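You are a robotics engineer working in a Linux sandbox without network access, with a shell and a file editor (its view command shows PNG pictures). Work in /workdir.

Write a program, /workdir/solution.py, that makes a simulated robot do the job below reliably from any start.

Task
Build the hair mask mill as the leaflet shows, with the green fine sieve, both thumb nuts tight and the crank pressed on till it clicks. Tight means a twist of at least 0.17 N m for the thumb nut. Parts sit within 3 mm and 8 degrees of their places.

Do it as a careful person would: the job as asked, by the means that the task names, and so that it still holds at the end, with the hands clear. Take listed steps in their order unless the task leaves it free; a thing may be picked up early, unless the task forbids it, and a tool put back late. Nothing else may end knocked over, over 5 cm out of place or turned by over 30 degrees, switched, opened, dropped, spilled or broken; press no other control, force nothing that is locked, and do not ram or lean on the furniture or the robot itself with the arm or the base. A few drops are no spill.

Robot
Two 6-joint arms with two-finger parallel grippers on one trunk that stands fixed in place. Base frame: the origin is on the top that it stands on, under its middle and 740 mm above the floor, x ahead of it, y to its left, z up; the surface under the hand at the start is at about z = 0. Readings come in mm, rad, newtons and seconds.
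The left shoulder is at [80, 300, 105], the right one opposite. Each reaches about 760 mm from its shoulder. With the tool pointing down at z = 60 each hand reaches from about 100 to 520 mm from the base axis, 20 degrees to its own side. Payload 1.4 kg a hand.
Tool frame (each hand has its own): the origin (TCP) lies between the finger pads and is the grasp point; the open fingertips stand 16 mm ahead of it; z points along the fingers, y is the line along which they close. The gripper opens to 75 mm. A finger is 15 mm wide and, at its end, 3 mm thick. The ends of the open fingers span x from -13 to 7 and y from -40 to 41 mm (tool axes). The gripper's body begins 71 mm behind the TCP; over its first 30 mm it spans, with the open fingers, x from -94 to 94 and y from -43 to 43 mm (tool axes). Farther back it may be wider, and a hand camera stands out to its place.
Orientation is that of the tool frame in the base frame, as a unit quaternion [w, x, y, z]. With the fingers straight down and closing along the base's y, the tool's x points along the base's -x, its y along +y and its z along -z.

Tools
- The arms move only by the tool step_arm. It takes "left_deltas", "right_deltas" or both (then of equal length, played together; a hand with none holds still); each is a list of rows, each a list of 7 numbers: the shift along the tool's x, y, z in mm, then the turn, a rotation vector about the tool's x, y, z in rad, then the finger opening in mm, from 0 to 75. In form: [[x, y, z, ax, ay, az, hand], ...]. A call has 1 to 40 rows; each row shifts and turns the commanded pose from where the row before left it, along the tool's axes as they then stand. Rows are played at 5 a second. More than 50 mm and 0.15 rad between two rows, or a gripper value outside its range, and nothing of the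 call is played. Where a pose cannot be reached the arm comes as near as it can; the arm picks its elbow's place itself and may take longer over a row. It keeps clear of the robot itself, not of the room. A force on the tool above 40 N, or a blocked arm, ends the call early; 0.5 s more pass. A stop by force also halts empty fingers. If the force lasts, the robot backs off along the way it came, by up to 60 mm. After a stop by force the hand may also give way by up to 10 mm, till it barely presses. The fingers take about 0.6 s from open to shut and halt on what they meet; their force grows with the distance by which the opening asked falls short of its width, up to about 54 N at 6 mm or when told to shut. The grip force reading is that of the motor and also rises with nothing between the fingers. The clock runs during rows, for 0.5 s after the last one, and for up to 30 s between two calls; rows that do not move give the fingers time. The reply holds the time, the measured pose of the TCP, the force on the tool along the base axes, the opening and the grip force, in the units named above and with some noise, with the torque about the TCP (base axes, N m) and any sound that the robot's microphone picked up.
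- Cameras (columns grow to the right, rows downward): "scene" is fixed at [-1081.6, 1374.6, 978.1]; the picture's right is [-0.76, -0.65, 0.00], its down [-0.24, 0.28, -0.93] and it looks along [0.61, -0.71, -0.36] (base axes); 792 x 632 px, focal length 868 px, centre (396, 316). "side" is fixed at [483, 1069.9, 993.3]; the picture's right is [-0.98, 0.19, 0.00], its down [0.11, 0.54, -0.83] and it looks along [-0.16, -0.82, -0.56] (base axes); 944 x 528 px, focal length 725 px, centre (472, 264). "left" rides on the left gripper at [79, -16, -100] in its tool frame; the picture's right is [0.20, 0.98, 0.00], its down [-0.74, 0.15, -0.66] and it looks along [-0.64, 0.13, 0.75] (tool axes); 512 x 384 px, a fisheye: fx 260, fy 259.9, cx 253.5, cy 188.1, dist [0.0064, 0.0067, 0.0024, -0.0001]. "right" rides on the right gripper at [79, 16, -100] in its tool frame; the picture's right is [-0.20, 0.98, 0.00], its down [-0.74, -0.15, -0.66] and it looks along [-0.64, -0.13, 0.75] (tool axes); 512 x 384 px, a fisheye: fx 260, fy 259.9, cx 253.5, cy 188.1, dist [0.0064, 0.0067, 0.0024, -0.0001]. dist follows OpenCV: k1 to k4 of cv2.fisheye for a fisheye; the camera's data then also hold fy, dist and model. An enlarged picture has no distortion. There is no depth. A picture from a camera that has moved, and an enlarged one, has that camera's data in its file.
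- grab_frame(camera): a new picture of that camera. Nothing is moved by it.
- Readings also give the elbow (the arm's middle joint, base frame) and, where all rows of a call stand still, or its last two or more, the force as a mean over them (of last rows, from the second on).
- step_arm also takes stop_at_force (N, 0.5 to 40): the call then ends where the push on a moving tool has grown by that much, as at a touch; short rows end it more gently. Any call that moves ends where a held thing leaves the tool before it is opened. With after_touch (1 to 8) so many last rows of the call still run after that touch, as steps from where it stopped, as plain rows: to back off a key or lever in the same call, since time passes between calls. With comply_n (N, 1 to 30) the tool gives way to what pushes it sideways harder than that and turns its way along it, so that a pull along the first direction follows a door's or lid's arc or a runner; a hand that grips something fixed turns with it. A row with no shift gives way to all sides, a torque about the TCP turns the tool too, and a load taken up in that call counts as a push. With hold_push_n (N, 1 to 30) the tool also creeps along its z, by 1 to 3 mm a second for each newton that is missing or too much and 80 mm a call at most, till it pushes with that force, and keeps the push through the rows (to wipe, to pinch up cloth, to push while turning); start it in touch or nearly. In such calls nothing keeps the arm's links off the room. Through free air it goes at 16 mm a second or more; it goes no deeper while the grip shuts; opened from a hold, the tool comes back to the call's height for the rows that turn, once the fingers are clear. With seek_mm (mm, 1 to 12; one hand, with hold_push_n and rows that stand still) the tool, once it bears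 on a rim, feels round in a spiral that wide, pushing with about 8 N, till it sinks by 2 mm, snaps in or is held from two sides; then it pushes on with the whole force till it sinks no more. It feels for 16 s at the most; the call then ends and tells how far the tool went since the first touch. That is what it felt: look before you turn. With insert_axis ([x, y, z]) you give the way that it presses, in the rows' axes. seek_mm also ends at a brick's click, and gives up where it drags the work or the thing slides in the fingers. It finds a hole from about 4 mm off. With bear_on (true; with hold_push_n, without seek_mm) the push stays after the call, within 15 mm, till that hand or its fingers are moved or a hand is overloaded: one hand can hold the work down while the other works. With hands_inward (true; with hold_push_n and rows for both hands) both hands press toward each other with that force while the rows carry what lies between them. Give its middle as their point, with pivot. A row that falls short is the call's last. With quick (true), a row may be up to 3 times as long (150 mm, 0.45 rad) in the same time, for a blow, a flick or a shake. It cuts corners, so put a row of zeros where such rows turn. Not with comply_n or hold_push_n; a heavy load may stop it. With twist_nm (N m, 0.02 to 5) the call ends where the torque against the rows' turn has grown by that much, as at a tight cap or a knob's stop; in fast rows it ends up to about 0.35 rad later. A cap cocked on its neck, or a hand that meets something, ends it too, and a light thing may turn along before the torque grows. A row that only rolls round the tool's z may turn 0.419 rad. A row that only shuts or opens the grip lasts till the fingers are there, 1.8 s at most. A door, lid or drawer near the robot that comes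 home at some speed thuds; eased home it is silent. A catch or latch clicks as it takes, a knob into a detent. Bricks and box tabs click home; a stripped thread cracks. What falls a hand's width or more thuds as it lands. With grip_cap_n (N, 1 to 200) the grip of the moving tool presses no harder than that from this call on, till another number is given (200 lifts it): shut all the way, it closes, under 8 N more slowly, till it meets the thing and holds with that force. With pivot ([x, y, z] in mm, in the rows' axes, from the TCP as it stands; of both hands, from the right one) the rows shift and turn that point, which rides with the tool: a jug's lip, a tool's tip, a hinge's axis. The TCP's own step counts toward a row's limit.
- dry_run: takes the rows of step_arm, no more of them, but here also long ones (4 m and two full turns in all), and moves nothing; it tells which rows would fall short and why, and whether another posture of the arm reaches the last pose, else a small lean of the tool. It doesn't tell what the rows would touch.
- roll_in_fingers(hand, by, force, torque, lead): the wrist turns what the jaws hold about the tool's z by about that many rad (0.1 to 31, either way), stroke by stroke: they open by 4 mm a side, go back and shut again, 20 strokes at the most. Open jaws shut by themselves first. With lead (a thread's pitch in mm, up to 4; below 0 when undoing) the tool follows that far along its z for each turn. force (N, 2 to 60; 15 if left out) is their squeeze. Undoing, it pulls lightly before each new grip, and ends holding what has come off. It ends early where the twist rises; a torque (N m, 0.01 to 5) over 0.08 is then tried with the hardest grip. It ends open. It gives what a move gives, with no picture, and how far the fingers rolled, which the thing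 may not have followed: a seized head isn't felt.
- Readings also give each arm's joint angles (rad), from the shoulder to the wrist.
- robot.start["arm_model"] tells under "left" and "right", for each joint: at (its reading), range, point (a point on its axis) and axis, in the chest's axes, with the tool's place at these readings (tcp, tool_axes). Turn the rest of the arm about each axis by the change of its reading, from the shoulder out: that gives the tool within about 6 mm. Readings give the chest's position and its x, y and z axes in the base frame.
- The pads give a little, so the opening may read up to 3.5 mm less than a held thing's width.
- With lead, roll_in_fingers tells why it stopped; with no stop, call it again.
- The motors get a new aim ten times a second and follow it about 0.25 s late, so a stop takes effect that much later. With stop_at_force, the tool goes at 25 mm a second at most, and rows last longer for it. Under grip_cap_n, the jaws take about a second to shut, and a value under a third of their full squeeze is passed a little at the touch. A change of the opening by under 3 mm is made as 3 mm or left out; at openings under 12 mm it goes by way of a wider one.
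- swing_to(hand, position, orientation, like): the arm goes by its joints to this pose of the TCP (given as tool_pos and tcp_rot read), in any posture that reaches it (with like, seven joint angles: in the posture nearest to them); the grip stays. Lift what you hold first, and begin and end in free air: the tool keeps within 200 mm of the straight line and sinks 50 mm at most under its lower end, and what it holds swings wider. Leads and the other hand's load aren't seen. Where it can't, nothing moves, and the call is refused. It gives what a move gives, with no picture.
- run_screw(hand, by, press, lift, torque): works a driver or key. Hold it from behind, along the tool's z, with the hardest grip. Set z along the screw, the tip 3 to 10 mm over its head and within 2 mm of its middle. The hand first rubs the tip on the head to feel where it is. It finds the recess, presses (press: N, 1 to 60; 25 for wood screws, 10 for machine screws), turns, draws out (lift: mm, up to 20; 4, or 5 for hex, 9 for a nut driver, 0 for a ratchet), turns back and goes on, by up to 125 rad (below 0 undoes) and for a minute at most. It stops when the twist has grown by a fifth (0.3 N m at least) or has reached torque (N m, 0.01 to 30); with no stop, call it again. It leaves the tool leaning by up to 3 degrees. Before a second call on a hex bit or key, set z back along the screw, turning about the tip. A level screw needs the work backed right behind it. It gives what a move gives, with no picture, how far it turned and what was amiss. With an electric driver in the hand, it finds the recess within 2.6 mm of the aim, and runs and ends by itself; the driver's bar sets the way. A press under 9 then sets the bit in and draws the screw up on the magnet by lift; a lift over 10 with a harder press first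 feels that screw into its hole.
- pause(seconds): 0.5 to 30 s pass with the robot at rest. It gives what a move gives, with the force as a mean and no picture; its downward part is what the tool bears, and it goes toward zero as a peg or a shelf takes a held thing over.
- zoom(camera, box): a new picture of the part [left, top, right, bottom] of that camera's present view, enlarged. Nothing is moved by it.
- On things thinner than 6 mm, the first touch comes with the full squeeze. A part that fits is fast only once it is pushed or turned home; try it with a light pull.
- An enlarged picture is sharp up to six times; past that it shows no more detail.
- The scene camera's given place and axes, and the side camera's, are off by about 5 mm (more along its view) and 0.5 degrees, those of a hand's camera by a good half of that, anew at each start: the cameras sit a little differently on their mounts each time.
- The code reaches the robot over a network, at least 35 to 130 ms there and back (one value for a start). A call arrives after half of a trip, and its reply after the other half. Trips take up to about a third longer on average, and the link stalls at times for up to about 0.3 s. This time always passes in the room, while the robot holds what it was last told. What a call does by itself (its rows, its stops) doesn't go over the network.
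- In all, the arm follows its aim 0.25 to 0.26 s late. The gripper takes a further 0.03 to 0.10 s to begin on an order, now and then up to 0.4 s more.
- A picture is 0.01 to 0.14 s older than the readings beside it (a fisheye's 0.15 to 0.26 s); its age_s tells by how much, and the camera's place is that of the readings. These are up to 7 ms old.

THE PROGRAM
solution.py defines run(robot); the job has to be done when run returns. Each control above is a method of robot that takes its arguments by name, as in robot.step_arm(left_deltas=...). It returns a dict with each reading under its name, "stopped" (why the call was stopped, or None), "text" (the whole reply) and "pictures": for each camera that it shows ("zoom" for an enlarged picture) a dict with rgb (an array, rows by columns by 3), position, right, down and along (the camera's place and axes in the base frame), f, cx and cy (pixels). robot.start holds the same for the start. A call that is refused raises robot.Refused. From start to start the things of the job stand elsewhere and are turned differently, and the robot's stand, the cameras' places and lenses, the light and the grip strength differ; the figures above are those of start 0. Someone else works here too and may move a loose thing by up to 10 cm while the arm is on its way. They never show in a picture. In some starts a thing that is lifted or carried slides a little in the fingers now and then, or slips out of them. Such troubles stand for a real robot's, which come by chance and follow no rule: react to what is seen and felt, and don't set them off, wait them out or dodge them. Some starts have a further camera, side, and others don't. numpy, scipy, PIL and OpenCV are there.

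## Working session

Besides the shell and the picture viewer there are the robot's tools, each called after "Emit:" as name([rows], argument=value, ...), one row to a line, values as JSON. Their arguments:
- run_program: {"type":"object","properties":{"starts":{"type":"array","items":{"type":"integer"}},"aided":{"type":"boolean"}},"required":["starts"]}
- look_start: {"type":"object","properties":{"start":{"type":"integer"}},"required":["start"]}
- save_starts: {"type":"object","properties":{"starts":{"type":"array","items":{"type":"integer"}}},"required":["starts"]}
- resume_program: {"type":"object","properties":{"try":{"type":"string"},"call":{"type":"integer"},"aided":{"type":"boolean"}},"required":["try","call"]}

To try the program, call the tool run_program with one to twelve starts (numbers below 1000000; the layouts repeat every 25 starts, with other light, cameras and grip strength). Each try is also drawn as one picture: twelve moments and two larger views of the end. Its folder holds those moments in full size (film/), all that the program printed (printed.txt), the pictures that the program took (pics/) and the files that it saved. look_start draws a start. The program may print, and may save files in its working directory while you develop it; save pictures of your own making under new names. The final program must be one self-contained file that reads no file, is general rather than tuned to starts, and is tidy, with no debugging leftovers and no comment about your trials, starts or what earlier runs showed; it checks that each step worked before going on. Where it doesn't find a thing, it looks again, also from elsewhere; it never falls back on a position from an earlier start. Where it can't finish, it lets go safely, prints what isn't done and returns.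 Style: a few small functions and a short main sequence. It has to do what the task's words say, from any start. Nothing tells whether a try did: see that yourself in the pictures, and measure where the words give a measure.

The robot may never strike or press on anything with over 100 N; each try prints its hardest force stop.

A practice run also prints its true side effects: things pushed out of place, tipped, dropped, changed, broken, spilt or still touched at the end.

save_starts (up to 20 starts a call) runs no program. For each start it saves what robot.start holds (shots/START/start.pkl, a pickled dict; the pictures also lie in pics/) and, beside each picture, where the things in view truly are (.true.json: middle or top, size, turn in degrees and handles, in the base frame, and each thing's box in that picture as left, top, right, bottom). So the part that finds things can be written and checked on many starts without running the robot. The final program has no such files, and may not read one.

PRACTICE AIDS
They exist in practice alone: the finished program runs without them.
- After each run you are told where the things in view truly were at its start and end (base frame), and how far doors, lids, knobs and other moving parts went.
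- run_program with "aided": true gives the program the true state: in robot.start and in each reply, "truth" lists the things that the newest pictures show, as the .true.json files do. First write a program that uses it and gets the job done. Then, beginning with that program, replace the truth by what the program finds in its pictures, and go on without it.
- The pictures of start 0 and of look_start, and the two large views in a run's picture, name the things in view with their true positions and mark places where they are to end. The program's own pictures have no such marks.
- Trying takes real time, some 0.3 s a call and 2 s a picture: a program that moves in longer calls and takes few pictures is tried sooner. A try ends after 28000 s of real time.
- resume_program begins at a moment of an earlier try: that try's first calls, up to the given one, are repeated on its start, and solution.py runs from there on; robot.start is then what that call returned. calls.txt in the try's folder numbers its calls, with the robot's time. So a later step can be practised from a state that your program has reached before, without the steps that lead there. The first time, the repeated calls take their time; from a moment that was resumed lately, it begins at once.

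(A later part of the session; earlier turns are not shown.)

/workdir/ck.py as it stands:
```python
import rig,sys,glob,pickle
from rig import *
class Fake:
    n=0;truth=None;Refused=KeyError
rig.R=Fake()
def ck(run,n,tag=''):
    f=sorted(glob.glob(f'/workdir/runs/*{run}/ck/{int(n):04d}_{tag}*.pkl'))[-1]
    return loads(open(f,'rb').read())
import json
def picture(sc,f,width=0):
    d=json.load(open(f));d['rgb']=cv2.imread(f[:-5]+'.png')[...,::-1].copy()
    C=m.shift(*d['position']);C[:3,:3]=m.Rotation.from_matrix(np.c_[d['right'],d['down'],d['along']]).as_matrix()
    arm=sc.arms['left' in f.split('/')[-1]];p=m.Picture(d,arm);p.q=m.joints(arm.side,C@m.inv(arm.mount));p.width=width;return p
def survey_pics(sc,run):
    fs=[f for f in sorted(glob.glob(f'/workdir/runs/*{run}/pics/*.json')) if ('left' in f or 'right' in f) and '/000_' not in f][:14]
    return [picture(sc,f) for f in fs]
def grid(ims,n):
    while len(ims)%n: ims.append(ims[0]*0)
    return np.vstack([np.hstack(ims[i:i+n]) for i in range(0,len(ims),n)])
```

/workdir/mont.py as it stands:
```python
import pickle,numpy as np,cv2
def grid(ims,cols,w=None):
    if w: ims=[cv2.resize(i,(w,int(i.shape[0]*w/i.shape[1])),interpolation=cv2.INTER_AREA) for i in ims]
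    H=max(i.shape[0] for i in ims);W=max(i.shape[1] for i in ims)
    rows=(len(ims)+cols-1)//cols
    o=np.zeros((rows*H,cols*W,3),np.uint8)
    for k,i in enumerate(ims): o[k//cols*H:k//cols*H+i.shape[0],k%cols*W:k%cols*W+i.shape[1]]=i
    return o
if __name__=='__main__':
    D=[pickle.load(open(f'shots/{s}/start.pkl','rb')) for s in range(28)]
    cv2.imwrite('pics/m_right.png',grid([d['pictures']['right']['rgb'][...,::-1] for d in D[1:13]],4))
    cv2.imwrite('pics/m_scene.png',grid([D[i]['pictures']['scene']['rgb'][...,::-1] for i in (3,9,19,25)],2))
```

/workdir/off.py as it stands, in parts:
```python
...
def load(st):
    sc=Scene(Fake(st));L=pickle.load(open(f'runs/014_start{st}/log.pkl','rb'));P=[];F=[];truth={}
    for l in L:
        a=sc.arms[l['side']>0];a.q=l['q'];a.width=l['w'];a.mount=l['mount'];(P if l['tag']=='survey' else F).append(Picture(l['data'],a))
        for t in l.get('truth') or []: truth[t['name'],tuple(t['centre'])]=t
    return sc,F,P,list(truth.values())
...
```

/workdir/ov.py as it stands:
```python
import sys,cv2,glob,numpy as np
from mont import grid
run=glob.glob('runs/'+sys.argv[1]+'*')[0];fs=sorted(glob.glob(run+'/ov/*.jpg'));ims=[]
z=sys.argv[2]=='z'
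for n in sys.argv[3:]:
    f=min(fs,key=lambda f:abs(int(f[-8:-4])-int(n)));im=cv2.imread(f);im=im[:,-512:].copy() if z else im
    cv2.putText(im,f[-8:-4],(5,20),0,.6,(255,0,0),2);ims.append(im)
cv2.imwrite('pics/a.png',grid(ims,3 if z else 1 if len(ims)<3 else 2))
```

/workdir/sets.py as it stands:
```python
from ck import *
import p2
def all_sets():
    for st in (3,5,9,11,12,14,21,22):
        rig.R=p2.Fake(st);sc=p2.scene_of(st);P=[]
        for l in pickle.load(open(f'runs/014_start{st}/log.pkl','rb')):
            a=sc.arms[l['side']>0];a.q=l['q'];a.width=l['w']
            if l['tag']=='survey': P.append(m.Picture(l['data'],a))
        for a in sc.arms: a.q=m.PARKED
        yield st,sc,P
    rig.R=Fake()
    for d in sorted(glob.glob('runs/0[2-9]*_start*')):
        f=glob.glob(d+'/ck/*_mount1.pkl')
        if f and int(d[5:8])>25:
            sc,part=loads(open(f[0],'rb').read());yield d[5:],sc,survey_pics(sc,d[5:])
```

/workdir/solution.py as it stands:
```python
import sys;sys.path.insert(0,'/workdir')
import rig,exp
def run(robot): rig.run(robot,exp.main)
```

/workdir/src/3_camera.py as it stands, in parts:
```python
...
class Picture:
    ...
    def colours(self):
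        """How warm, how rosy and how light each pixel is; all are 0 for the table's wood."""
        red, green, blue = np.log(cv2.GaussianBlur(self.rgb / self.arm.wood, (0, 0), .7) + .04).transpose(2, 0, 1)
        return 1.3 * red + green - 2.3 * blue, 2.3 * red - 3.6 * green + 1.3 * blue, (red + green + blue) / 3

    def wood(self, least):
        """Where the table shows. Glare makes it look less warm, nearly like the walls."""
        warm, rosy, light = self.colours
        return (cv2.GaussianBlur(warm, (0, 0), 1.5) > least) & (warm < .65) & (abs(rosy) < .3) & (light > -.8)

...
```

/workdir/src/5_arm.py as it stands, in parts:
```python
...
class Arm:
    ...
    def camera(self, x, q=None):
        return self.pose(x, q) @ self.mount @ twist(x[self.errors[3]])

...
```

```bash
cd /workdir && awk '$1>=60 && $1<=200' runs/026_start109/log.txt | cut -c1-200 | grep -v route
```

```text
  61   grip 75 -> 74.6 0.0
  62   follow left [-1.15  0.46  1.29  1.14 -0.06  0.1 ] err [-0.   0.1 -0.4  0.6  0.  -0. ] F [-1.9, 4.6, -3.5]
  64    obs stand True [0.58] move [ 0.5  0.1 -0.1] [0.1 0.  0. ] 0.2s
  64    obs cup True [0.69] move [ 0.6 -0.6 -1.4] [-0.3  0.1  0.3] 0.1s
  64   SEATED True
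  64   rel cup [ 0.8  0.8  0.  -0.3  0.1  0. ] true [231.0, -51.0, 43.0] y85.0 t0
  64 MOUNT hopper t=141 cpu=24
  64  plan hopper right z[ 0.17 -0.03 -0.98] y[ 0.17  0.99 -0.  ] at [ 248. -304.   -0.] c3.1 -> right z[-0.    0.17 -0.98] y[-1.   -0.02  0.  ] at [222. -50.  74.] c3.8 0.1s
  64  PICK hopper true [251.0, -305.0, 23.0] y-11.0 t0
  65   follow left [ 0.  -0.6  1.4  1.4  0.   0. ] err [ 0.4 -0.9  0.6 -0.4 -0.2  0.2] F [0.5, -1.0, 5.8]
  66   follow right [-0.08 -0.02  2.04  0.99 -0.01  0.09] err [ 0.1  0.3 -0.  -0.2 -0.2 -0.2] F [-0.6, 1.4, 3.9]
  68   obs hopper True [0.53] move [-0.3 -0.1 -0.4] [ 0.2 -0.1 -0.2] 0.1s
  69   follow right [-0.08 -0.01  2.09  0.92 -0.01  0.09] err [ 0.2 -0.2  0.2 -0.   0.1  0.2] F [0.6, -0.5, 2.5]
  71   obs hopper True [0.55] move [ 0.6 -0.6 -0.4] [ 0.  -0.1 -0. ] 0.1s
  72   follow right [-0.07 -0.    2.11  0.89 -0.01  0.09] err [ 0.  -0.1  0.1 -0.2  0.2 -0. ] F [0.2, -1.0, 3.4]
  72   settle 0.66 -> 0.66 in 0
  74   grip 0 -> 21.5 31.1
  75   follow right [-0.07 -0.02  2.05  0.97 -0.01  0.09] err [ 0.   0.6  0.1  0.1 -0.1  0.1] F [-1.5, -0.4, -5.2]
  77   obs hopper True [0.48, 0.49] move [-0.1 -0.  -0.6] [ 0.4  0.1 -0.1] 0.4s
  77  FIT_ON hopper true [250.0, -304.0, 41.0] y-11.0 t1
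  78   follow right [ 1.06  0.35  1.12  1.51  0.12 -0.53] err [ 1.1 -0.  -0.7  0.1  0.4 -0.1] F [-5.0, -5.4, -4.8]
  80   obs hopper True [0.54] move [-0.  0.  0.] [ 0.1  0.1 -0. ] 0.1s
  80   obs stand True [0.63] move [-2.6 -0.8 -1.3] [ 0.1 -0.3 -0.1] 0.1s
  80   obs cup True [0.6] move [-0.3 -0.3 -0.3] [ 0.3 -0.2  0.1] 0.0s
  81   follow right [ 1.05  0.35  1.25  1.42  0.12 -0.54] err [-0.1  0.1 -0.1 -0.2 -0.1 -0.1] F [-0.4, 1.2, 3.0]
  81   THREAD hopper true [232.0, -50.0, 130.0] y90.0 t0
  83    obs hopper True [0.55] move [-0.  0. -0.] [-0. -0.  0.] 0.1s
  83    obs stand True [0.52, 0.66] move [-0.1  5.   5.3] [ 0.1  0.2 -0.1] 1.0s
  83    obs cup False [0.18] move [0. 0. 0.] [0. 0. 0.] 0.0s
  84    follow right [ 1.06  0.36  1.24  1.4   0.12 -0.53] err [-0.2  0.1  0.3 -0.3  0.3 -0.2] F [-3.2, -8.9, -5.0]
  92    settle 0.91 -> 0.57 in 8
  94    obs hopper True [0.54] move [-0.  0.  0.] [ 0. -0. -0.] 0.1s
  94    obs stand True [0.45, 0.48] move [-0.2 -0.1  0. ] [-0. -0.  0.] 1.0s
  94    obs cup False [0.1] move [0. 0. 0.] [0. 0. 0.] 0.0s
  94    rel hopper [-0.1  0.1 31.2 -0.2  1.3 -0.4] true [232.0, -44.0, 128.0] y90.0 t1
  95    follow right [ 1.05  0.39  1.25  1.39  0.14 -0.53] err [ 0.1 -1.5 -0.   0.1 -0.1  0.1] F [-3.6, -4.5, 2.8]
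  97    obs hopper True [0.54] move [-0.   0.1 -0.2] [-0.  -0.3  0. ] 0.1s
  97    obs stand True [0.33, 0.55] move [0.8 3.4 4.1] [0.  0.1 2.2] 1.0s
  97    obs cup True [0.37] move [-2.5  0.2  2.8] [0.1 0.7 5.1] 0.1s
  97    rel hopper [ 7.4 -4.8 29.4 -0.   0.7 -7.7] true [232.0, -45.0, 125.0] y90.0 t1
  98    follow right [ 1.05  0.35  1.25  1.39  0.13 -0.53] err [-0.   1.   0.   0.   0.1 -0.1] F [0.2, 1.4, -2.1]
 100    obs hopper True [0.55] move [-0.   0.1 -0.1] [-0.  -0.1  0. ] 0.1s
 100    obs stand False [0.0, 0.0] move [0. 0. 0.] [0. 0. 0.] 0.3s
 100    obs cup True [0.53] move [-0.1  0.7 -0.1] [ 0.  -0.1  0.3] 0.0s
 101    follow right [ 1.08  0.38  1.21  1.42  0.14 -0.64] err [-0.1 -0.3  0.4 -0.2  0.3  0.1] F [-2.8, -8.3, -5.9]
 104    settle 1.00 -> 0.53 in 3
 106    obs hopper True [0.53] move [-0.   0.1 -0.1] [-0.  -0.1  0. ] 0.1s
 106    obs stand True [0.37, 0.54] move [ 2.1 -1.3 -0.9] [-0.1 -0.1 -6.2] 1.0s
 106    obs cup False [0.07] move [0. 0. 0.] [0. 0. 0.] 0.0s
 107    follow right [ 1.06  0.39  1.21  1.41  0.13 -0.54] err [-0.   0.3 -0.5 -0.  -0.2 -0.2] F [-5.5, -7.6, -5.2]
 112    settle 2.61 -> 0.47 in 5
 114    obs hopper True [0.54] move [ 0.  0. -0.] [-0.  0. -0.] 0.1s
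 114    obs stand True [0.47, 0.47] move [ 0.3 -2.  -1.7] [-0.1 -0.2 -0.2] 1.1s
 114    obs cup False [0.07] move [0. 0. 0.] [0. 0. 0.] 0.1s
 116    settle 2.69 -> 0.45 in 2
 118    obs hopper True [0.54] move [-0.  0. -0.] [-0.  0. -0.] 0.1s
 118    obs stand True [0.53] move [ 0.2 -0.1 -0. ] [-0.  -0.  -0.1] 0.1s
 118    obs cup False [0.12] move [0. 0. 0.] [0. 0. 0.] 0.0s
 118    rel hopper [-0.   0.4 31.5  0.6  0.3  0.5] true [234.0, -40.0, 127.0] y91.0 t0
 119    follow right [ 1.07  0.42  1.22  1.41  0.12 -0.54] err [ 0.1 -1.8 -0.1  0.  -0.   0.1] F [-2.9, -4.8, 3.1]
 121    obs hopper True [0.54] move [-0.  0. -0.] [-0. -0. -0.] 0.1s
 121    obs stand True [0.49] move [ 0.6 -0.2  0. ] [-0.1 -0.  -0.2] 0.1s
 121    obs cup False [0.11] move [0. 0. 0.] [0. 0. 0.] 0.0s
 121    rel hopper [-0.1  0.7 29.7  0.5 -0.1  0.7] true [234.0, -40.0, 125.0] y91.0 t1
 122    follow right [ 1.07  0.37  1.21  1.41  0.12 -0.54] err [-0.   0.9  0.1 -0.   0.1 -0.1] F [2.4, 3.4, 0.1]
 124    obs hopper True [0.54] move [-0.  0. -0.] [-0.  0. -0.] 0.1s
 124    obs stand True [0.52] move [-0.1  0.1  0.1] [-0.  0.  0.] 0.1s
 124    obs cup False [0.1] move [0. 0. 0.] [0. 0. 0.] 0.0s
 127    settle 0.95 -> 0.57 in 3
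 129    obs hopper True [0.54] move [-0.  0. -0.] [-0.  0.  0.] 0.1s
 129    obs stand True [0.52] move [-0.  -0.2 -0. ] [-0.  -0.  -0.1] 0.1s
 129    obs cup False [0.1] move [0. 0. 0.] [0. 0. 0.] 0.0s
 129    rel hopper [ 0.3 -0.2 31.4  0.5  0.2  0.3] true [233.0, -40.0, 127.0] y91.0 t0
 130    follow right [ 1.07  0.43  1.22  1.41  0.13 -0.54] err [ 0.1 -1.8 -0.   0.  -0.1  0. ] F [-3.9, -7.5, 3.1]
 132    obs hopper True [0.54] move [-0.  0. -0.] [-0. -0.  0.] 0.1s
 132    obs stand True [0.47] move [ 0.1 -0.3 -0.1] [-0.  -0.  -0.1] 0.1s
 132    obs cup False [0.12] move [0. 0. 0.] [0. 0. 0.] 0.0s
 132    rel hopper [ 0.2  0.  29.6  0.4 -0.2  0.4] true [233.0, -40.0, 126.0] y91.0 t1
 133    follow right [ 1.07  0.37  1.22  1.41  0.12 -0.54] err [-0.1  0.9 -0.  -0.   0.1 -0. ] F [0.8, 2.9, -1.5]
 135    obs hopper True [0.55] move [-0.  0. -0.] [-0.  0. -0.] 0.1s
 135    obs stand True [0.48] move [-0.4  0.2  0.1] [0. 0. 0.] 0.1s
 135    obs cup False [0.11] move [0. 0. 0.] [0. 0. 0.] 0.0s
 135    rel hopper [ 0.2 -0.3 30.6  0.4  0.1  0.3] true [233.0, -40.0, 126.0] y91.0 t1
 136    follow right [ 1.07  0.43  1.22  1.41  0.13 -0.54] err [ 0.1 -1.7 -0.1  0.1 -0.1 -0. ] F [-3.9, -5.9, 2.1]
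 138    obs hopper True [0.55] move [-0. -0. -0.] [-0.  0. -0.] 0.1s
 138    obs stand True [0.51] move [ 0.3 -0.5 -0.2] [-0.1 -0.1 -0.1] 0.1s
 138    obs cup False [0.13] move [0. 0. 0.] [0. 0. 0.] 0.0s
 138    rel hopper [-0.   0.1 29.7  0.4 -0.1  0.5] true [233.0, -39.0, 126.0] y91.0 t1
 139    follow right [ 1.07  0.37  1.21  1.41  0.12 -0.54] err [-0.1  0.9 -0.   0.   0.1  0. ] F [2.3, 3.9, -1.6]
 141    obs hopper True [0.55] move [ 0. -0. -0.] [-0.  0.  0.] 0.1s
 141    obs stand True [0.5] move [-0.4  0.2  0.1] [0. 0. 0.] 0.1s
 141    obs cup False [0.11] move [0. 0. 0.] [0. 0. 0.] 0.0s
 141    rel hopper [ 0.2 -0.3 30.9  0.4  0.1  0.4] true [233.0, -39.0, 126.0] y91.0 t1
 142    follow right [ 1.06  0.43  1.21  1.41  0.13 -0.54] err [ 0.1 -1.8  0.   0.  -0.1  0. ] F [-2.8, -4.5, 4.3]
 144    obs hopper True [0.55] move [-0. -0. -0.] [-0.  0. -0.] 0.1s
 144    obs stand True [0.44, 0.62] move [2.4 3.6 4.4] [ 0.   0.1 -0.3] 1.0s
 144    obs cup False [0.21] move [0. 0. 0.] [0. 0. 0.] 0.0s
 144    rel hopper [ 6.2  0.6 29.3  0.3 -0.3  0.7] true [233.0, -39.0, 126.0] y91.0 t1
 145    follow right [ 1.07  0.38  1.21  1.41  0.12 -0.54] err [-0.1  1.  -0.   0.   0.1 -0. ] F [0.4, 0.9, -1.6]
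 145   TROUBLE in thread the hopper does not go on
 145  >> Trying again: the hopper does not go on.
 145  RECOVER hopper true [233.0, -39.0, 126.0] y91.0 t1
 146   follow right [ 1.06  0.37  1.07  1.51  0.12 -0.54] err [-0.1  0.9 -0.1  0.1 -0.1 -0.1] F [1.7, 0.9, -3.8]
 146   SET_DOWN hopper true [235.0, -37.0, 162.0] y91.0 t3
 147    follow right [-0.08 -0.03  2.04  0.98 -0.    0.08] err [ 0.   0.   0.4 -0.4 -0.2  0.5] F [-0.6, 1.0, 2.5]
 149    obs hopper True [0.46, 0.46] move [ 0. -0. -0.] [ 0. -0.  0.] 0.4s
 150    follow right [-0.08 -0.    2.12  0.87 -0.    0.08] err [ 0.2 -0.1 -0.4  0.9 -0.   0.2] F [0.2, 0.0, 6.2]
 152    grip 40 -> 39.5 0.0
 153    follow right [-0.07 -0.03  2.04  0.99 -0.    0.09] err [ 0.1 -0.2  0.7 -0.5  0.   0. ] F [-0.3, -1.7, -4.3]
 153  plan hopper right z[ 0. -0. -1.] y[0.17 0.99 0.  ] at [ 247. -303.    0.] c3.0 -> right z[ 0. -0. -1.] y[0.5  0.87 0.  ] at [ 315. -315.    0.] c3.0 1.9s
 153  PICK hopper true [250.0, -305.0, 23.0] y-11.0 t0
 154   follow right [-0.08  0.14  1.88  1.16  0.01  0.08] err [ 0.  -0.2 -0.9  0.5  0.1 -0.1] F [-2.7, 1.2, 0.2]
 156   obs hopper True [0.54] move [-1.1 -0.3 -1.4] [ 0.1  0.1 -0.3] 0.1s
 157   follow right [-0.09  0.15  1.94  1.08  0.01  0.08] err [ 0.2  0.   0.  -0.  -0.  -0.1] F [0.1, 1.1, 3.1]
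 159   obs hopper True [0.54] move [-0.2  0.6  0.6] [ 0.1  0.1 -0.1] 0.1s
 160   follow right [-0.09  0.16  1.96  1.06  0.01  0.08] err [ 0.1  0.1  0.3 -0.3  0.1 -0. ] F [-0.2, 2.0, 3.5]
 164   settle 1.61 -> 0.47 in 4
 166   grip 0 -> 21.5 32.0
 167   follow right [-0.08  0.13  1.9   1.13 -0.    0.09] err [ 0.1  0.1  0.2 -0.1 -0.  -0. ] F [-0.7, 0.2, -4.0]
 169   obs hopper True [0.52] move [ 0.8 -0.  -0.5] [-0.1  0.1 -0.7] 0.1s
 169  SET_DOWN hopper true [249.0, -305.0, 42.0] y-12.0 t0
 170   follow right [-0.2   0.36  1.59  1.21  0.    0.31] err [-0.1 -0.4 -0.   0.3 -0.1  0.3] F [-6.9, 1.6, -3.4]
 172   obs hopper True [0.54] move [ 0.  0. -0.] [ 0.   0.  -0.1] 0.1s
 173   follow right [-0.2   0.38  1.68  1.11  0.    0.3 ] err [ 0.  -0.1 -0.5  0.5 -0.   0.2] F [1.8, -0.2, 5.6]
 175   grip 40 -> 39.5 0.0
 176   follow right [-0.2   0.36  1.59  1.21  0.    0.31] err [ 0.   0.5  0.4 -0.4 -0.  -0. ] F [-0.5, -0.5, -4.4]
 176  plan hopper right z[ 0.15 -0.09 -0.98] y[0.5  0.86 0.  ] at [ 316. -315.    0.] c0.1 -> right z[-0.01  0.17 -0.98] y[-1.   -0.03  0.01] at [224. -33.  74.] c0.5 0.1s
 176  PICK hopper true [319.0, -319.0, 23.0] y-31.0 t0
 177   follow right [ 0.03 -0.21  2.19  1.04 -0.08  0.55] err [ 0.  -0.3 -0.1  0.   0.4 -0.2] F [4.5, -2.0, 2.5]
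 179   obs hopper True [0.45, 0.46] move [-0.2  0.7 -0.1] [0.1 0.2 0. ] 0.4s
 180   follow right [ 0.03 -0.19  2.25  0.97 -0.08  0.55] err [ 0.   0.3  0.2 -0.2  0.2  0.1] F [-0.1, -1.6, 3.8]
 182   obs hopper True [0.45] move [0.  0.2 0.1] [0.1 0.  0. ] 0.1s
 183   follow right [ 0.03 -0.19  2.27  0.94 -0.09  0.55] err [ 0.1  0.4 -0.1  0.1 -0.4 -0. ] F [0.3, -2.1, 2.3]
 185   settle 1.50 -> 0.67 in 2
 187   grip 0 -> 21.6 31.1
 188   follow right [ 0.04 -0.2   2.2   1.03 -0.09  0.54] err [ 0.  -0.1  0.   0.2 -0.   0. ] F [0.6, -1.8, -4.9]
 190   obs hopper True [0.45, 0.44] move [-0.2  0.   0.1] [ 0.  -0.1 -0.2] 0.4s
 190  FIT_ON hopper true [318.0, -319.0, 43.0] y-31.0 t0
 191   follow right [ 0.86  0.04  1.5   1.5   0.15 -0.74] err [ 0.2  0.  -0.4  0.2 -0.1 -0.1] F [-3.8, -2.7, -3.7]
 193   obs hopper True [0.49] move [-0.1  0.   0. ] [ 0.2  0.  -0.1] 0.1s
 193   obs stand False [0.31, 0.31] move [0. 0. 0.] [0. 0. 0.] 1.1s
 193   obs cup False [0.13] move [0. 0. 0.] [0. 0. 0.] 0.0s
 193    obs stand True [0.6] move [ 0.1 -0.1 -0.5] [ 0.  -0.   1.2] 0.2s
 193    obs stand True [0.67] move [ 0.2  0.3 -0.1] [-0.   0.1  0.1] 0.1s
 193   find stand True [222. -51.   0.] true [231.0, -52.0, 70.0] y-90.0 t0 0.5s
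 193  TROUBLE in fit_on the stand is not where it was
 193  >> Trying again: the stand is not where it was.
 193  RECOVER hopper true [233.0, -33.0, 164.0] y90.0 t0
 194   follow right [ 0.86 -0.06  1.42  1.51  0.14 -0.74] err [-0.3  0.1 -0.2  0.2 -0.3 -0.2] F [2.2, -1.2, -4.0]
 194   SET_DOWN hopper true [237.0, -31.0, 217.0] y91.0 t10
 195    follow right [ 0.03 -0.21  2.19  1.05 -0.08  0.54] err [ 0.1 -0.1  0.6 -0.2  0.1  0.2] F [-1.1, 1.3, 2.0]
 197    obs hopper True [0.44, 0.44] move [ 0. -0.  0.] [-0.  -0.1  0. ] 0.4s
 198    follow right [ 0.03 -0.18  2.28  0.93 -0.08  0.54] err [ 0.  -0.1 -0.4  0.6 -0.   0.1] F [-1.0, 0.6, 6.1]
 200    grip 40 -> 39.6 0.0
```

```bash
cd /workdir && ./r ov.py 026_start109 w 80 83 94 97
```

```text
(no output)
```

View /workdir/pics/a.png

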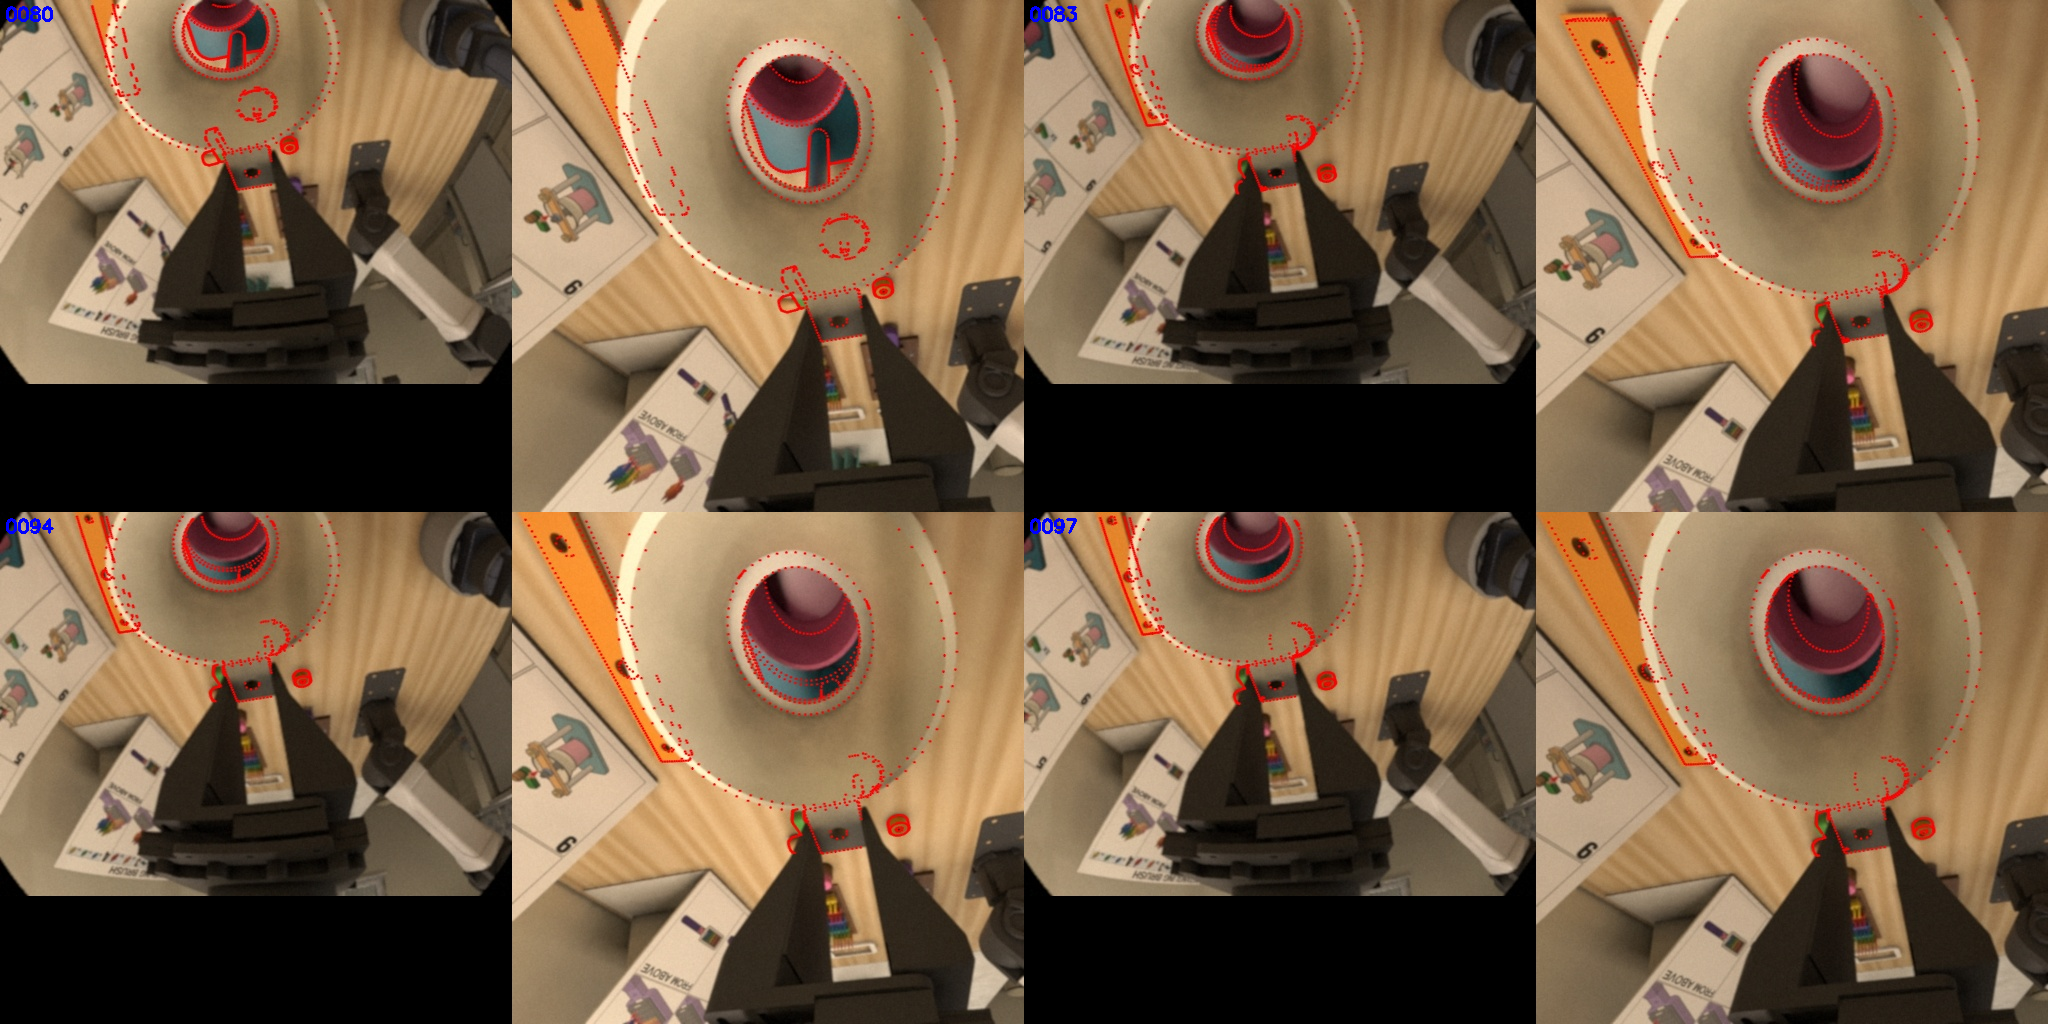

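```bash
cd /workdir && for s in 103 105 109; do echo == $s; grep -n -B7 -A1 'SEATED' runs/026_start$s/log.txt | grep -E 'paddle|SEATED False' | cut -c1-170; done
```

```text
== 103
206- 155   rel paddle [-1.4  1.1  1.9  2.3  1.2  0.2] true [333.0, -305.0, 117.0] y28.0 t4
207- 155   rel paddle [-1.4  1.1  1.9  2.3  1.2  0.2] true [333.0, -305.0, 117.0] y28.0 t4
211- 160    obs paddle True [0.36, 0.42] move [ 0.5  0.9 -4.6] [-0.4 -0.8  0.4] 0.4s
212: 160   SEATED False
213- 160   rel paddle [-1.9  1.3  3.1 -0.3 -0.8  0.5] true [332.0, -305.0, 116.0] y28.0 t0
267- 195   rel paddle [-1.2 -0.8  2.4 -2.4  1.1  0. ] true [328.0, -303.0, 117.0] y-93.0 t4
268- 195   rel paddle [-1.2 -0.8  2.4 -2.4  1.1  0. ] true [328.0, -303.0, 117.0] y-93.0 t4
272- 200    obs paddle True [0.46] move [-0.1  0.5  0.2] [-0.3 -0.4  0.8] 0.1s
274- 200   rel paddle [ 0.6 -0.3  0.1 -0.3 -0.4  0.8] true [327.0, -303.0, 116.0] y-92.0 t0
== 105
277- 217   rel paddle [ 8.1 -0.6  0.6 -2.9 -5.9 -5.2] true [279.0, 45.0, 117.0] y-92.0 t2
278- 217   rel paddle [ 8.1 -0.6  0.6 -2.9 -5.9 -5.2] true [279.0, 45.0, 117.0] y-92.0 t2
282- 222    obs paddle True [0.47, 0.51] move [-1.8 -0.1 -0.9] [-0.4 -0.  -1.4] 0.3s
284- 222   rel paddle [ 1.1  1.1  0.  -0.3 -0.1 -1.4] true [277.0, 47.0, 116.0] y-93.0 t0
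== 109
361- 291   rel paddle [ 1.1 -2.6  4.8 -2.3 -1.  -0.1] true [228.0, -50.0, 118.0] y-93.0 t5
362- 292   rel paddle [ 1.6 -4.   3.1 -2.6 -1.1 -0.1] true [227.0, -51.0, 116.0] y-93.0 t2
366- 297    obs paddle False [0.29, 0.29] move [0. 0. 0.] [0. 0. 0.] 0.4s
367: 297   SEATED False
368- 297   rel paddle [ 0.  0.  0.  0. -0. -0.] true [227.0, -52.0, 116.0] y-93.0 t0
428- 340   rel paddle [-0.2  1.   2.9  2.8 -1.3  0.8] true [235.0, -47.0, 117.0] y150.0 t5
429- 340   rel paddle [-0.2  1.   2.9  2.8 -1.3  0.8] true [235.0, -47.0, 117.0] y150.0 t5
433- 345    obs paddle False [0.29, 0.32] move [0. 0. 0.] [0. 0. 0.] 0.5s
434: 345   SEATED False
435- 345   rel paddle [0. 0. 0. 0. 0. 0.] true [235.0, -50.0, 116.0] y149.0 t0
495- 391   rel paddle [ 0.9  0.7  1.6  2.7 -1.9 -1.5] true [236.0, -49.0, 117.0] y146.0 t4
496- 391   rel paddle [ 0.9  0.7  1.6  2.7 -1.9 -1.5] true [236.0, -49.0, 117.0] y146.0 t4
500- 396    obs paddle False [0.31, 0.33] move [0. 0. 0.] [0. 0. 0.] 0.4s
501: 396   SEATED False
502- 396   rel paddle [0. 0. 0. 0. 0. 0.] true [234.0, -50.0, 116.0] y145.0 t0
562- 434   rel paddle [ 1.  -0.8  1.9 -2.  -1.5 -0. ] true [228.0, -49.0, 117.0] y-93.0 t4
563- 434   rel paddle [ 1.  -0.8  1.9 -2.  -1.5 -0. ] true [228.0, -49.0, 117.0] y-93.0 t4
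567- 439    obs paddle True [0.33, 0.33] move [-0.3 -0.1 -0.2] [ 0.2 -0.1  0.8] 0.4s
569- 439   rel paddle [ 0.4  0.3 -0.   0.2 -0.2  0.8] true [228.0, -52.0, 116.0] y-92.0 t0
```

```bash
cd /workdir && ./r ov.py 026_start109 z 297 345 396 291 284 340; cp pics/a.png pics/b.png; ./r ov.py 026_start103 z 160 200 155; awk '$1>=270 && $1<=297' runs/026_start109/log.txt | cut -c1-200 | grep -v route
```

```text
 270   obs paddle True [0.47] move [ 0.8 -1.2 -1.4] [-0.  -0.   0.1] 0.0s
 271   follow right [-0.37  0.43  1.63  0.99 -0.12  0.78] err [-0.1 -0.3  0.6 -0.2  0.2 -0. ] F [-0.8, -0.4, 3.0]
 272   settle 2.03 -> 0.70 in 1
 274   grip 0 -> 15.8 30.8
 275   follow right [-0.37  0.41  1.58  1.05 -0.12  0.78] err [ 0.   0.6  0.6 -0.2  0.   0. ] F [-1.1, 0.5, -3.9]
 277   obs paddle True [0.45, 0.53] move [ 0.  -0.  -4.1] [ 2.1  1.2 -0.4] 0.3s
 277  FIT_ON paddle true [406.0, -426.0, 49.0] y124.0 t1
 279   follow right [ 0.95  0.19  1.4   1.45  0.09 -0.38] err [ 0.9  0.3 -0.8  0.4  0.1 -0.1] F [-3.5, -2.6, -3.3]
 281   obs paddle True [0.58] move [-0.  -0.  -0.1] [-0.   0.  -0.1] 0.1s
 281   obs stand True [0.39, 0.39] move [-0.4  0.3 -0.6] [0.1 0.  0. ] 1.1s
 281   obs cup True [0.53] move [ 0.   0.2 -0. ] [ 0.  -0.1 -0.1] 0.1s
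 281   obs hopper True [0.39] move [-0.1 -0.7  0.2] [ 0.   0.1 -0.1] 0.1s
 281   obs fine sieve True [0.68] move [ 0.  -0.3  0.2] [ 0.1 -0.   0. ] 0.1s
 282   follow right [ 0.95  0.17  1.55  1.32  0.09 -0.38] err [ 0.4 -0.2  0.3 -0.1  0.   0.2] F [2.9, 7.2, 4.2]
 282   THREAD paddle true [226.0, -48.0, 142.0] y-92.0 t2
 284    obs paddle True [0.4, 0.4] move [ 0.  -0.  -0.1] [0.1 0.  0. ] 0.4s
 284    obs stand True [0.49] move [-0.8  0.4  0.1] [ 0.1  0.  -0.2] 0.1s
 284    obs cup True [0.66] move [ 0.1  0.4 -0.2] [ 0.  -0.1 -0. ] 0.1s
 284    obs hopper True [0.44] move [-0.2 -0.9  0.6] [-0.1 -0.  -0.1] 0.1s
 284    obs fine sieve True [0.63] move [ 0.1  0.2 -0.1] [ 0. -0. -0.] 0.1s
 285    follow right [ 0.95  0.15  1.58  1.3   0.09 -0.38] err [-0.   0.4 -0.6  0.6  0.1  0.1] F [3.5, 6.7, 2.9]
 285    settle 0.22 -> 0.22 in 0
 287    obs paddle True [0.4, 0.42] move [-0.  -0.  -0.1] [0.  0.  0.1] 0.4s
 287    obs stand True [0.47] move [-0.1  0.3  0. ] [ 0.  0. -0.] 0.1s
 287    obs cup True [0.64] move [ 0.1  0.3 -0.1] [ 0.  -0.1 -0. ] 0.1s
 287    obs hopper True [0.43] move [-0.1 -0.4  0.1] [ 0. -0. -0.] 0.1s
 287    obs fine sieve True [0.62] move [0.1 0.1 0. ] [ 0.  -0.  -0.1] 0.1s
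 287    rel paddle [ 0.5 -0.9 27.4  0.3  0.2 -0.1] true [228.0, -49.0, 140.0] y-93.0 t2
 288    follow right [ 0.95  0.2   1.57  1.31  0.09 -0.38] err [ 0.1  0.1 -0.   0.1 -0.1 -0. ] F [-1.2, -0.7, 0.3]
 290    obs paddle True [0.41, 0.44] move [-0.   0.  -0.1] [ 0.1  0.1 -0. ] 0.4s
 290    obs stand True [0.5] move [-0.1 -0.1 -0.2] [-0. -0. -0.] 0.2s
 290    obs cup True [0.68] move [ 0.1  0.3 -0.1] [ 0.  -0.1  0.1] 0.1s
 290    obs hopper True [0.49] move [-0.1 -0.4  0.1] [ 0.  -0.   0.1] 0.1s
 290    obs fine sieve False [0.2] move [0. 0. 0.] [0. 0. 0.] 0.1s
 290    rel paddle [ 0.6 -0.9 14.7 -2.  -0.9 -0.1] true [229.0, -48.0, 128.0] y-93.0 t4
 290  LOWER_HOME paddle true [229.0, -48.0, 128.0] y-93.0 t4
 290   rel paddle [ 0.6 -0.9 14.7 -2.  -0.9 -0.1] true [229.0, -48.0, 128.0] y-93.0 t4
 290   rel paddle [ 0.6 -0.9 14.7 -2.  -0.9 -0.1] true [229.0, -48.0, 128.0] y-93.0 t4
 291   follow right [ 0.95  0.21  1.63  1.25  0.09 -0.38] err [ 0.  -0.1 -1.2  1.6  0.   0. ] F [2.5, 3.7, 7.4]
 291   rel paddle [ 1.1 -2.6  4.8 -2.3 -1.  -0.1] true [228.0, -50.0, 118.0] y-93.0 t5
 292   rel paddle [ 1.6 -4.   3.1 -2.6 -1.1 -0.1] true [227.0, -51.0, 116.0] y-93.0 t2
 294   grip 34 -> 33.8 0.0
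 295   follow right [ 0.95  0.21  1.35  1.5   0.09 -0.38] err [-0.2 -0.2  0.  -0.1  0.2 -0.2] F [-0.9, -1.1, -4.8]
 297    obs stand True [0.44, 0.43] move [-0.1  1.  -0.6] [0.1 0.2 0.3] 1.2s
 297    obs paddle False [0.29, 0.29] move [0. 0. 0.] [0. 0. 0.] 0.4s
 297   SEATED False
 297   rel paddle [ 0.  0.  0.  0. -0. -0.] true [227.0, -52.0, 116.0] y-93.0 t0
 297  TROUBLE in lower_home the paddle does not sit on its seat
 297  >> Trying again: the paddle does not sit on its seat.
 297  RECOVER paddle true [227.0, -52.0, 116.0] y-93.0 t0
```

View /workdir/pics/b.png

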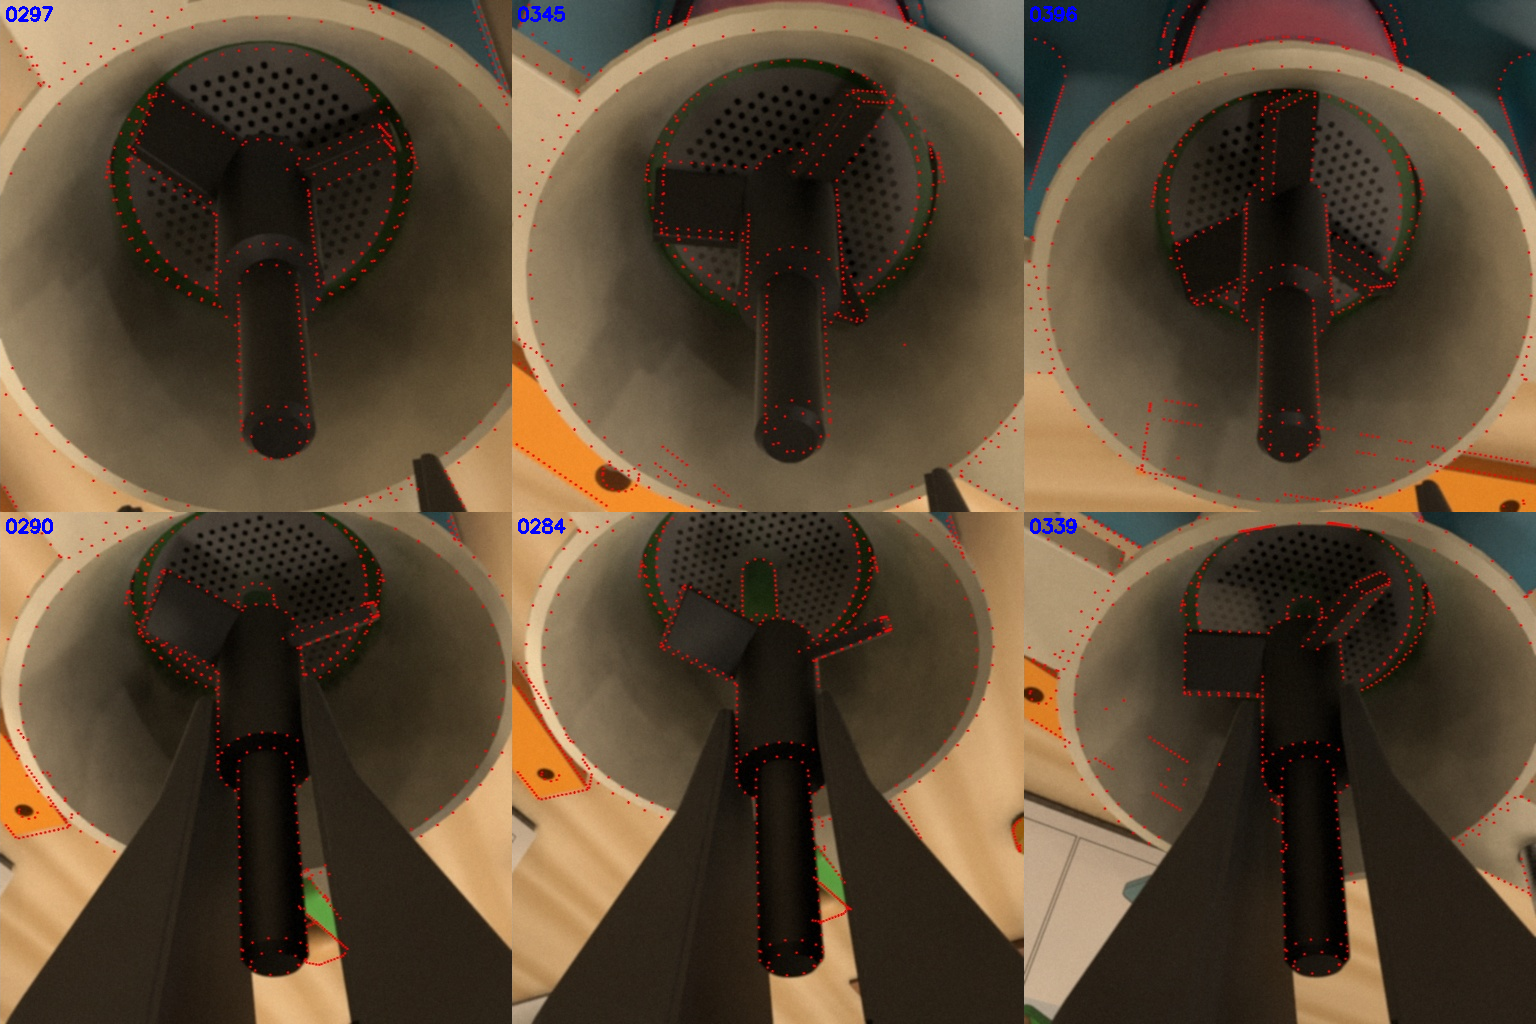

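```bash
cd /workdir && mkdir -p bak/c7 && cp src/*.py bak/c7/ && cat > /tmp/w.py <<'E'
from sets import *
from scipy.ndimage import binary_erosion,label
out=[]
for st,sc,P in all_sets():
    for k,p in enumerate(P):
        warm=p.colours[0]
        grain=cv2.morphologyEx(p.wood(.03).astype(np.uint8),cv2.MORPH_CLOSE,np.ones((35,35)))>0
        bare=binary_erosion(p.wood(-.3)&grain,iterations=2)
        tex=np.minimum(abs(cv2.GaussianBlur(warm,(0,0),1.2)-cv2.GaussianBlur(warm,(0,0),4)),.1)
        L,n=label(grain)
        cam=p.arm.camera(sc.belief.x,p.q)
        for j in range(1,n+1):
            M=(L==j)&bare
            if M.sum()>300:
                ys,xs=np.nonzero(M);c=np.array([xs.mean(),ys.mean()]);r=cam[:3,:3]@p.ray(c)
                hit=cam[:3,3]-r*cam[2,3]/min(r[2],-.01)
                out.append((str(st),k,int(M.sum()),float(tex[M].mean()),hit[:2].round()))
for o in sorted(out,key=lambda o:o[3]):
    if o[3]<.026 or o[2]<8000: print(o[0],o[1],o[2],round(o[3],3),o[4])
print(len(out))
E
./r /tmp/w.py | head -90
```

```text
9 4 1024 0.014 [-386. -227.]
11 4 759 0.021 [-357. -199.]
026_start109 13 1251 0.033 [-36. 178.]
026_start109 10 6209 0.033 [382. 378.]
22 10 531 0.034 [393. 272.]
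22 12 5352 0.036 [ 49. 434.]
9 13 1641 0.037 [-40. 177.]
026_start103 10 1172 0.038 [409. 382.]
026_start103 3 6088 0.04 [ 632. -108.]
026_start105 6 936 0.041 [   3. -171.]
9 13 7836 0.042 [473. 149.]
12 7 549 0.043 [297. 611.]
22 13 3970 0.043 [499.  75.]
22 6 374 0.044 [468.  62.]
3 6 1901 0.044 [  27. -174.]
026_start103 3 692 0.044 [  -0. -443.]
026_start103 6 5985 0.045 [550. -78.]
3 3 1132 0.046 [  20. -444.]
9 3 777 0.047 [ -18. -437.]
026_start103 13 1831 0.047 [472.   9.]
026_start103 6 958 0.047 [  44. -173.]
5 7 764 0.048 [610. 159.]
026_start109 3 582 0.049 [ -27. -436.]
9 10 1674 0.049 [379. 600.]
026_start105 7 919 0.051 [613. 161.]
11 2 984 0.051 [689. 117.]
22 3 6474 0.053 [ 460. -433.]
026_start112 6 500 0.057 [439.   8.]
21 9 1071 0.059 [ 690. -140.]
11 3 657 0.059 [ -20. -444.]
21 3 318 0.063 [ -34. -454.]
209
```

```bash
cd /workdir && sed -i 's/L,n=label(grain)/L,n=label(bare)/; s/o\[3\]<.026 or o\[2\]<8000/o[3]<.03/' /tmp/w.py && ./r /tmp/w.py | head -60
```

```text
026_start112 0 1955 0.011 [ 287. -498.]
9 4 1024 0.014 [-386. -227.]
026_start112 3 493 0.017 [-235. -222.]
9 3 703 0.018 [-267. -231.]
11 9 354 0.019 [167. -81.]
11 4 759 0.021 [-357. -199.]
21 4 763 0.028 [ 261. -173.]
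026_start109 10 4500 0.028 [383. 321.]
332
```

```bash
cd /workdir && grep -l dry_run runs/*/calls.txt | head; for f in $(grep -l dry_run runs/*/calls.txt | head -8); do d=$(dirname $f); grep -h -i -m3 -E 'every|fall|short|would' $d/printed.txt | cut -c1-500; done; grep -n "dry_run" *.py | head
```

```text
runs/008_start17/calls.txt
runs/016_start22/calls.txt
runs/016_start9/calls.txt
{'stopped': None, 'text': 'left hand would fall short: row 1 (row 1: joint 4 at its end (1 is at the shoulder); short by 131.0 mm and 0.0 rad; no clear posture reaches the last pose from here; it does with the tool turned by [0.0, -0.524, -0.017] rad about the base axes)', 'left hand would fall short': 'row 1 (row 1: joint 4 at its end (1 is at the shoulder); short by 131.0 mm and 0.0 rad; no clear posture reaches the last pose from here; it does with the tool turned by [0.0, -0.524, -0.017] rad
left hand out of reach, approached as far as the arm can: row 3 (row 3: joint 4 at its end (1 is at the shoulder); short by 22.0 mm and 0.0 rad)
```

```bash
cd /workdir && ls runs/016_start9; head -c 600 runs/016_start9/printed.txt; grep -h -i 'every' runs/008_start17/printed.txt runs/016*/*.txt | head -3 | cut -c1-400; cat runs/016_start9/solution.py | head -40
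```

```text
calls.txt
dry.pkl
film
film.png
pics
printed.txt
solution.py
rows1 0.92 2.4 []
rows1 0.92 3.2 []
rows10 2.76 5.8 []
rows30 6.88 12.4 []
pause 10.89 22.9 []
grab 1.27 None ['right']
grab 1.06 None ['right']
zoom 1.06 None ['zoom']
zoom 0.95 None ['zoom']
follow 4.60  
follow 4.36  
dry 76.75750541687012
import sys;sys.path.insert(0,'/workdir')
import rig,time,pickle
import numpy as np
m=rig.m
def run(robot):
    sc=m.Scene(robot);a=sc.arms[0];b=sc.arms[1]
    def T(tag,f):
        t=time.time();r=f();print(tag,f'{time.time()-t:.2f}',r.get('t') if r else '',list(r.get('pictures',{})) if r else '');return r
    z=[0,0,0,0,0,0,75]
    for n in (1,1,10,30): T(f'rows{n}',lambda:robot.step_arm(right_deltas=[z]*n))
    T('pause',lambda:robot.pause(seconds=10))
    for k in range(2): T('grab',lambda:robot.grab_frame(camera='right'))
    for k in range(2): T('zoom',lambda:robot.zoom(camera='right',box=[150,110,300,260]))
    for x in sc.arms: T('follow',lambda:x.follow([x.q-.35*m.SHOULDER,m.PARKED]))
    rng=np.random.default_rng(int(robot.start['right_tool_pos'][0]*10));out=[];t=time.time()
    while len(out)<260:
        if rng.random()<.65: r,az=rng.uniform(70,220),rng.uniform(-2,2);p=[60+r*np.cos(az),-300+r*np.sin(az)]
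        else: p=[rng.uniform(0,170),rng.uniform(-170,100)]
        G=m.shift(*p,rng.uniform(10,90))@m.turn('z',rng.uniform(-np.pi,np.pi))@m.turn('y',np.pi-rng.uniform(-.3,.6))
        q=m.joints(-1,G)
        if m.leeway(q)<.03: continue
        path=[a.aim,np.r_[q[0],m.PARKED[1:4],q[4:]]];path=[a.aim]+m.between(*path,.25)+m.between(path[1],q,.08)
        if len(path)>40: continue
        rows=[[*m.untwist(m.inv(a.tool(u))@a.tool(v)).tolist(),40] for u,v in zip(path,path[1:])]
        try: r=robot.dry_run(right_deltas=rows);out.append((path,r['text']))
        except robot.Refused as e: out.append((path,'REFUSED '+str(e)))
    print('dry',time.time()-t);pickle.dump(out,open('dry.pkl','wb'))
```

```bash
cd /workdir && cat > /tmp/d.py <<'E'
import pickle,re,collections
C=collections.Counter()
for s in (9,22):
    for p,t in pickle.load(open(f'runs/016_start{s}/dry.pkl','rb')):
        C[re.sub(r'-?[\d.]+','N',t)[:230]]+=1
for k,v in C.most_common(12): print(v,k)
E
./r /tmp/d.py
```

```text
275 every row is in reach
45 right hand would fall short: row N (row N: the arm would meet the robot's body; short by N mm and N rad; no clear posture reaches the last pose from here; it does with the tool turned by [N, N, N] rad about the base axes)
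31 right hand would fall short: row N, N, N (row N: the arm would meet the robot's body; short by N mm and N rad; no clear posture reaches the last pose from here)
24 right hand would fall short: row N, N (row N: the arm would meet the robot's body; short by N mm and N rad; no clear posture reaches the last pose from here; it does with the tool turned by [N, N, N] rad about the base axes)
22 right hand would fall short: row N, N (row N: the arm would meet the robot's body; short by N mm and N rad; no clear posture reaches the last pose from here)
21 right hand would fall short: row N, N, N (row N: the arm would meet the robot's body; short by N mm and N rad; no clear posture reaches the last pose from here; it does with the tool turned by [N, N, N] rad about the base axes)
17 right hand would fall short: row N, N, N, N (row N: the arm would meet the robot's body; short by N mm and N rad; no clear posture reaches the last pose from here)
14 right hand would fall short: row N (row N: the arm would meet the robot's body; short by N mm and N rad; no clear posture reaches the last pose from here)
13 right hand would fall short: row N, N, N, N, N, N (row N: the arm would meet the robot's body; short by N mm and N rad; no clear posture reaches the last pose from here)
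9 right hand would fall short: row N, N, N, N, N (row N: the arm would meet the robot's body; short by N mm and N rad; no clear posture reaches the last pose from here)
8 right hand would fall short: row N, N, N, N, N (row N: the arm would meet the robot's body; short by N mm and N rad; no clear posture reaches the last pose from here; it does with the tool turned by [N, N, N] rad about the base ax
7 right hand would fall short: row N, N, N, N, N, N, N (row N: the arm would meet the robot's body; short by N mm and N rad; no clear posture reaches the last pose from here)
```

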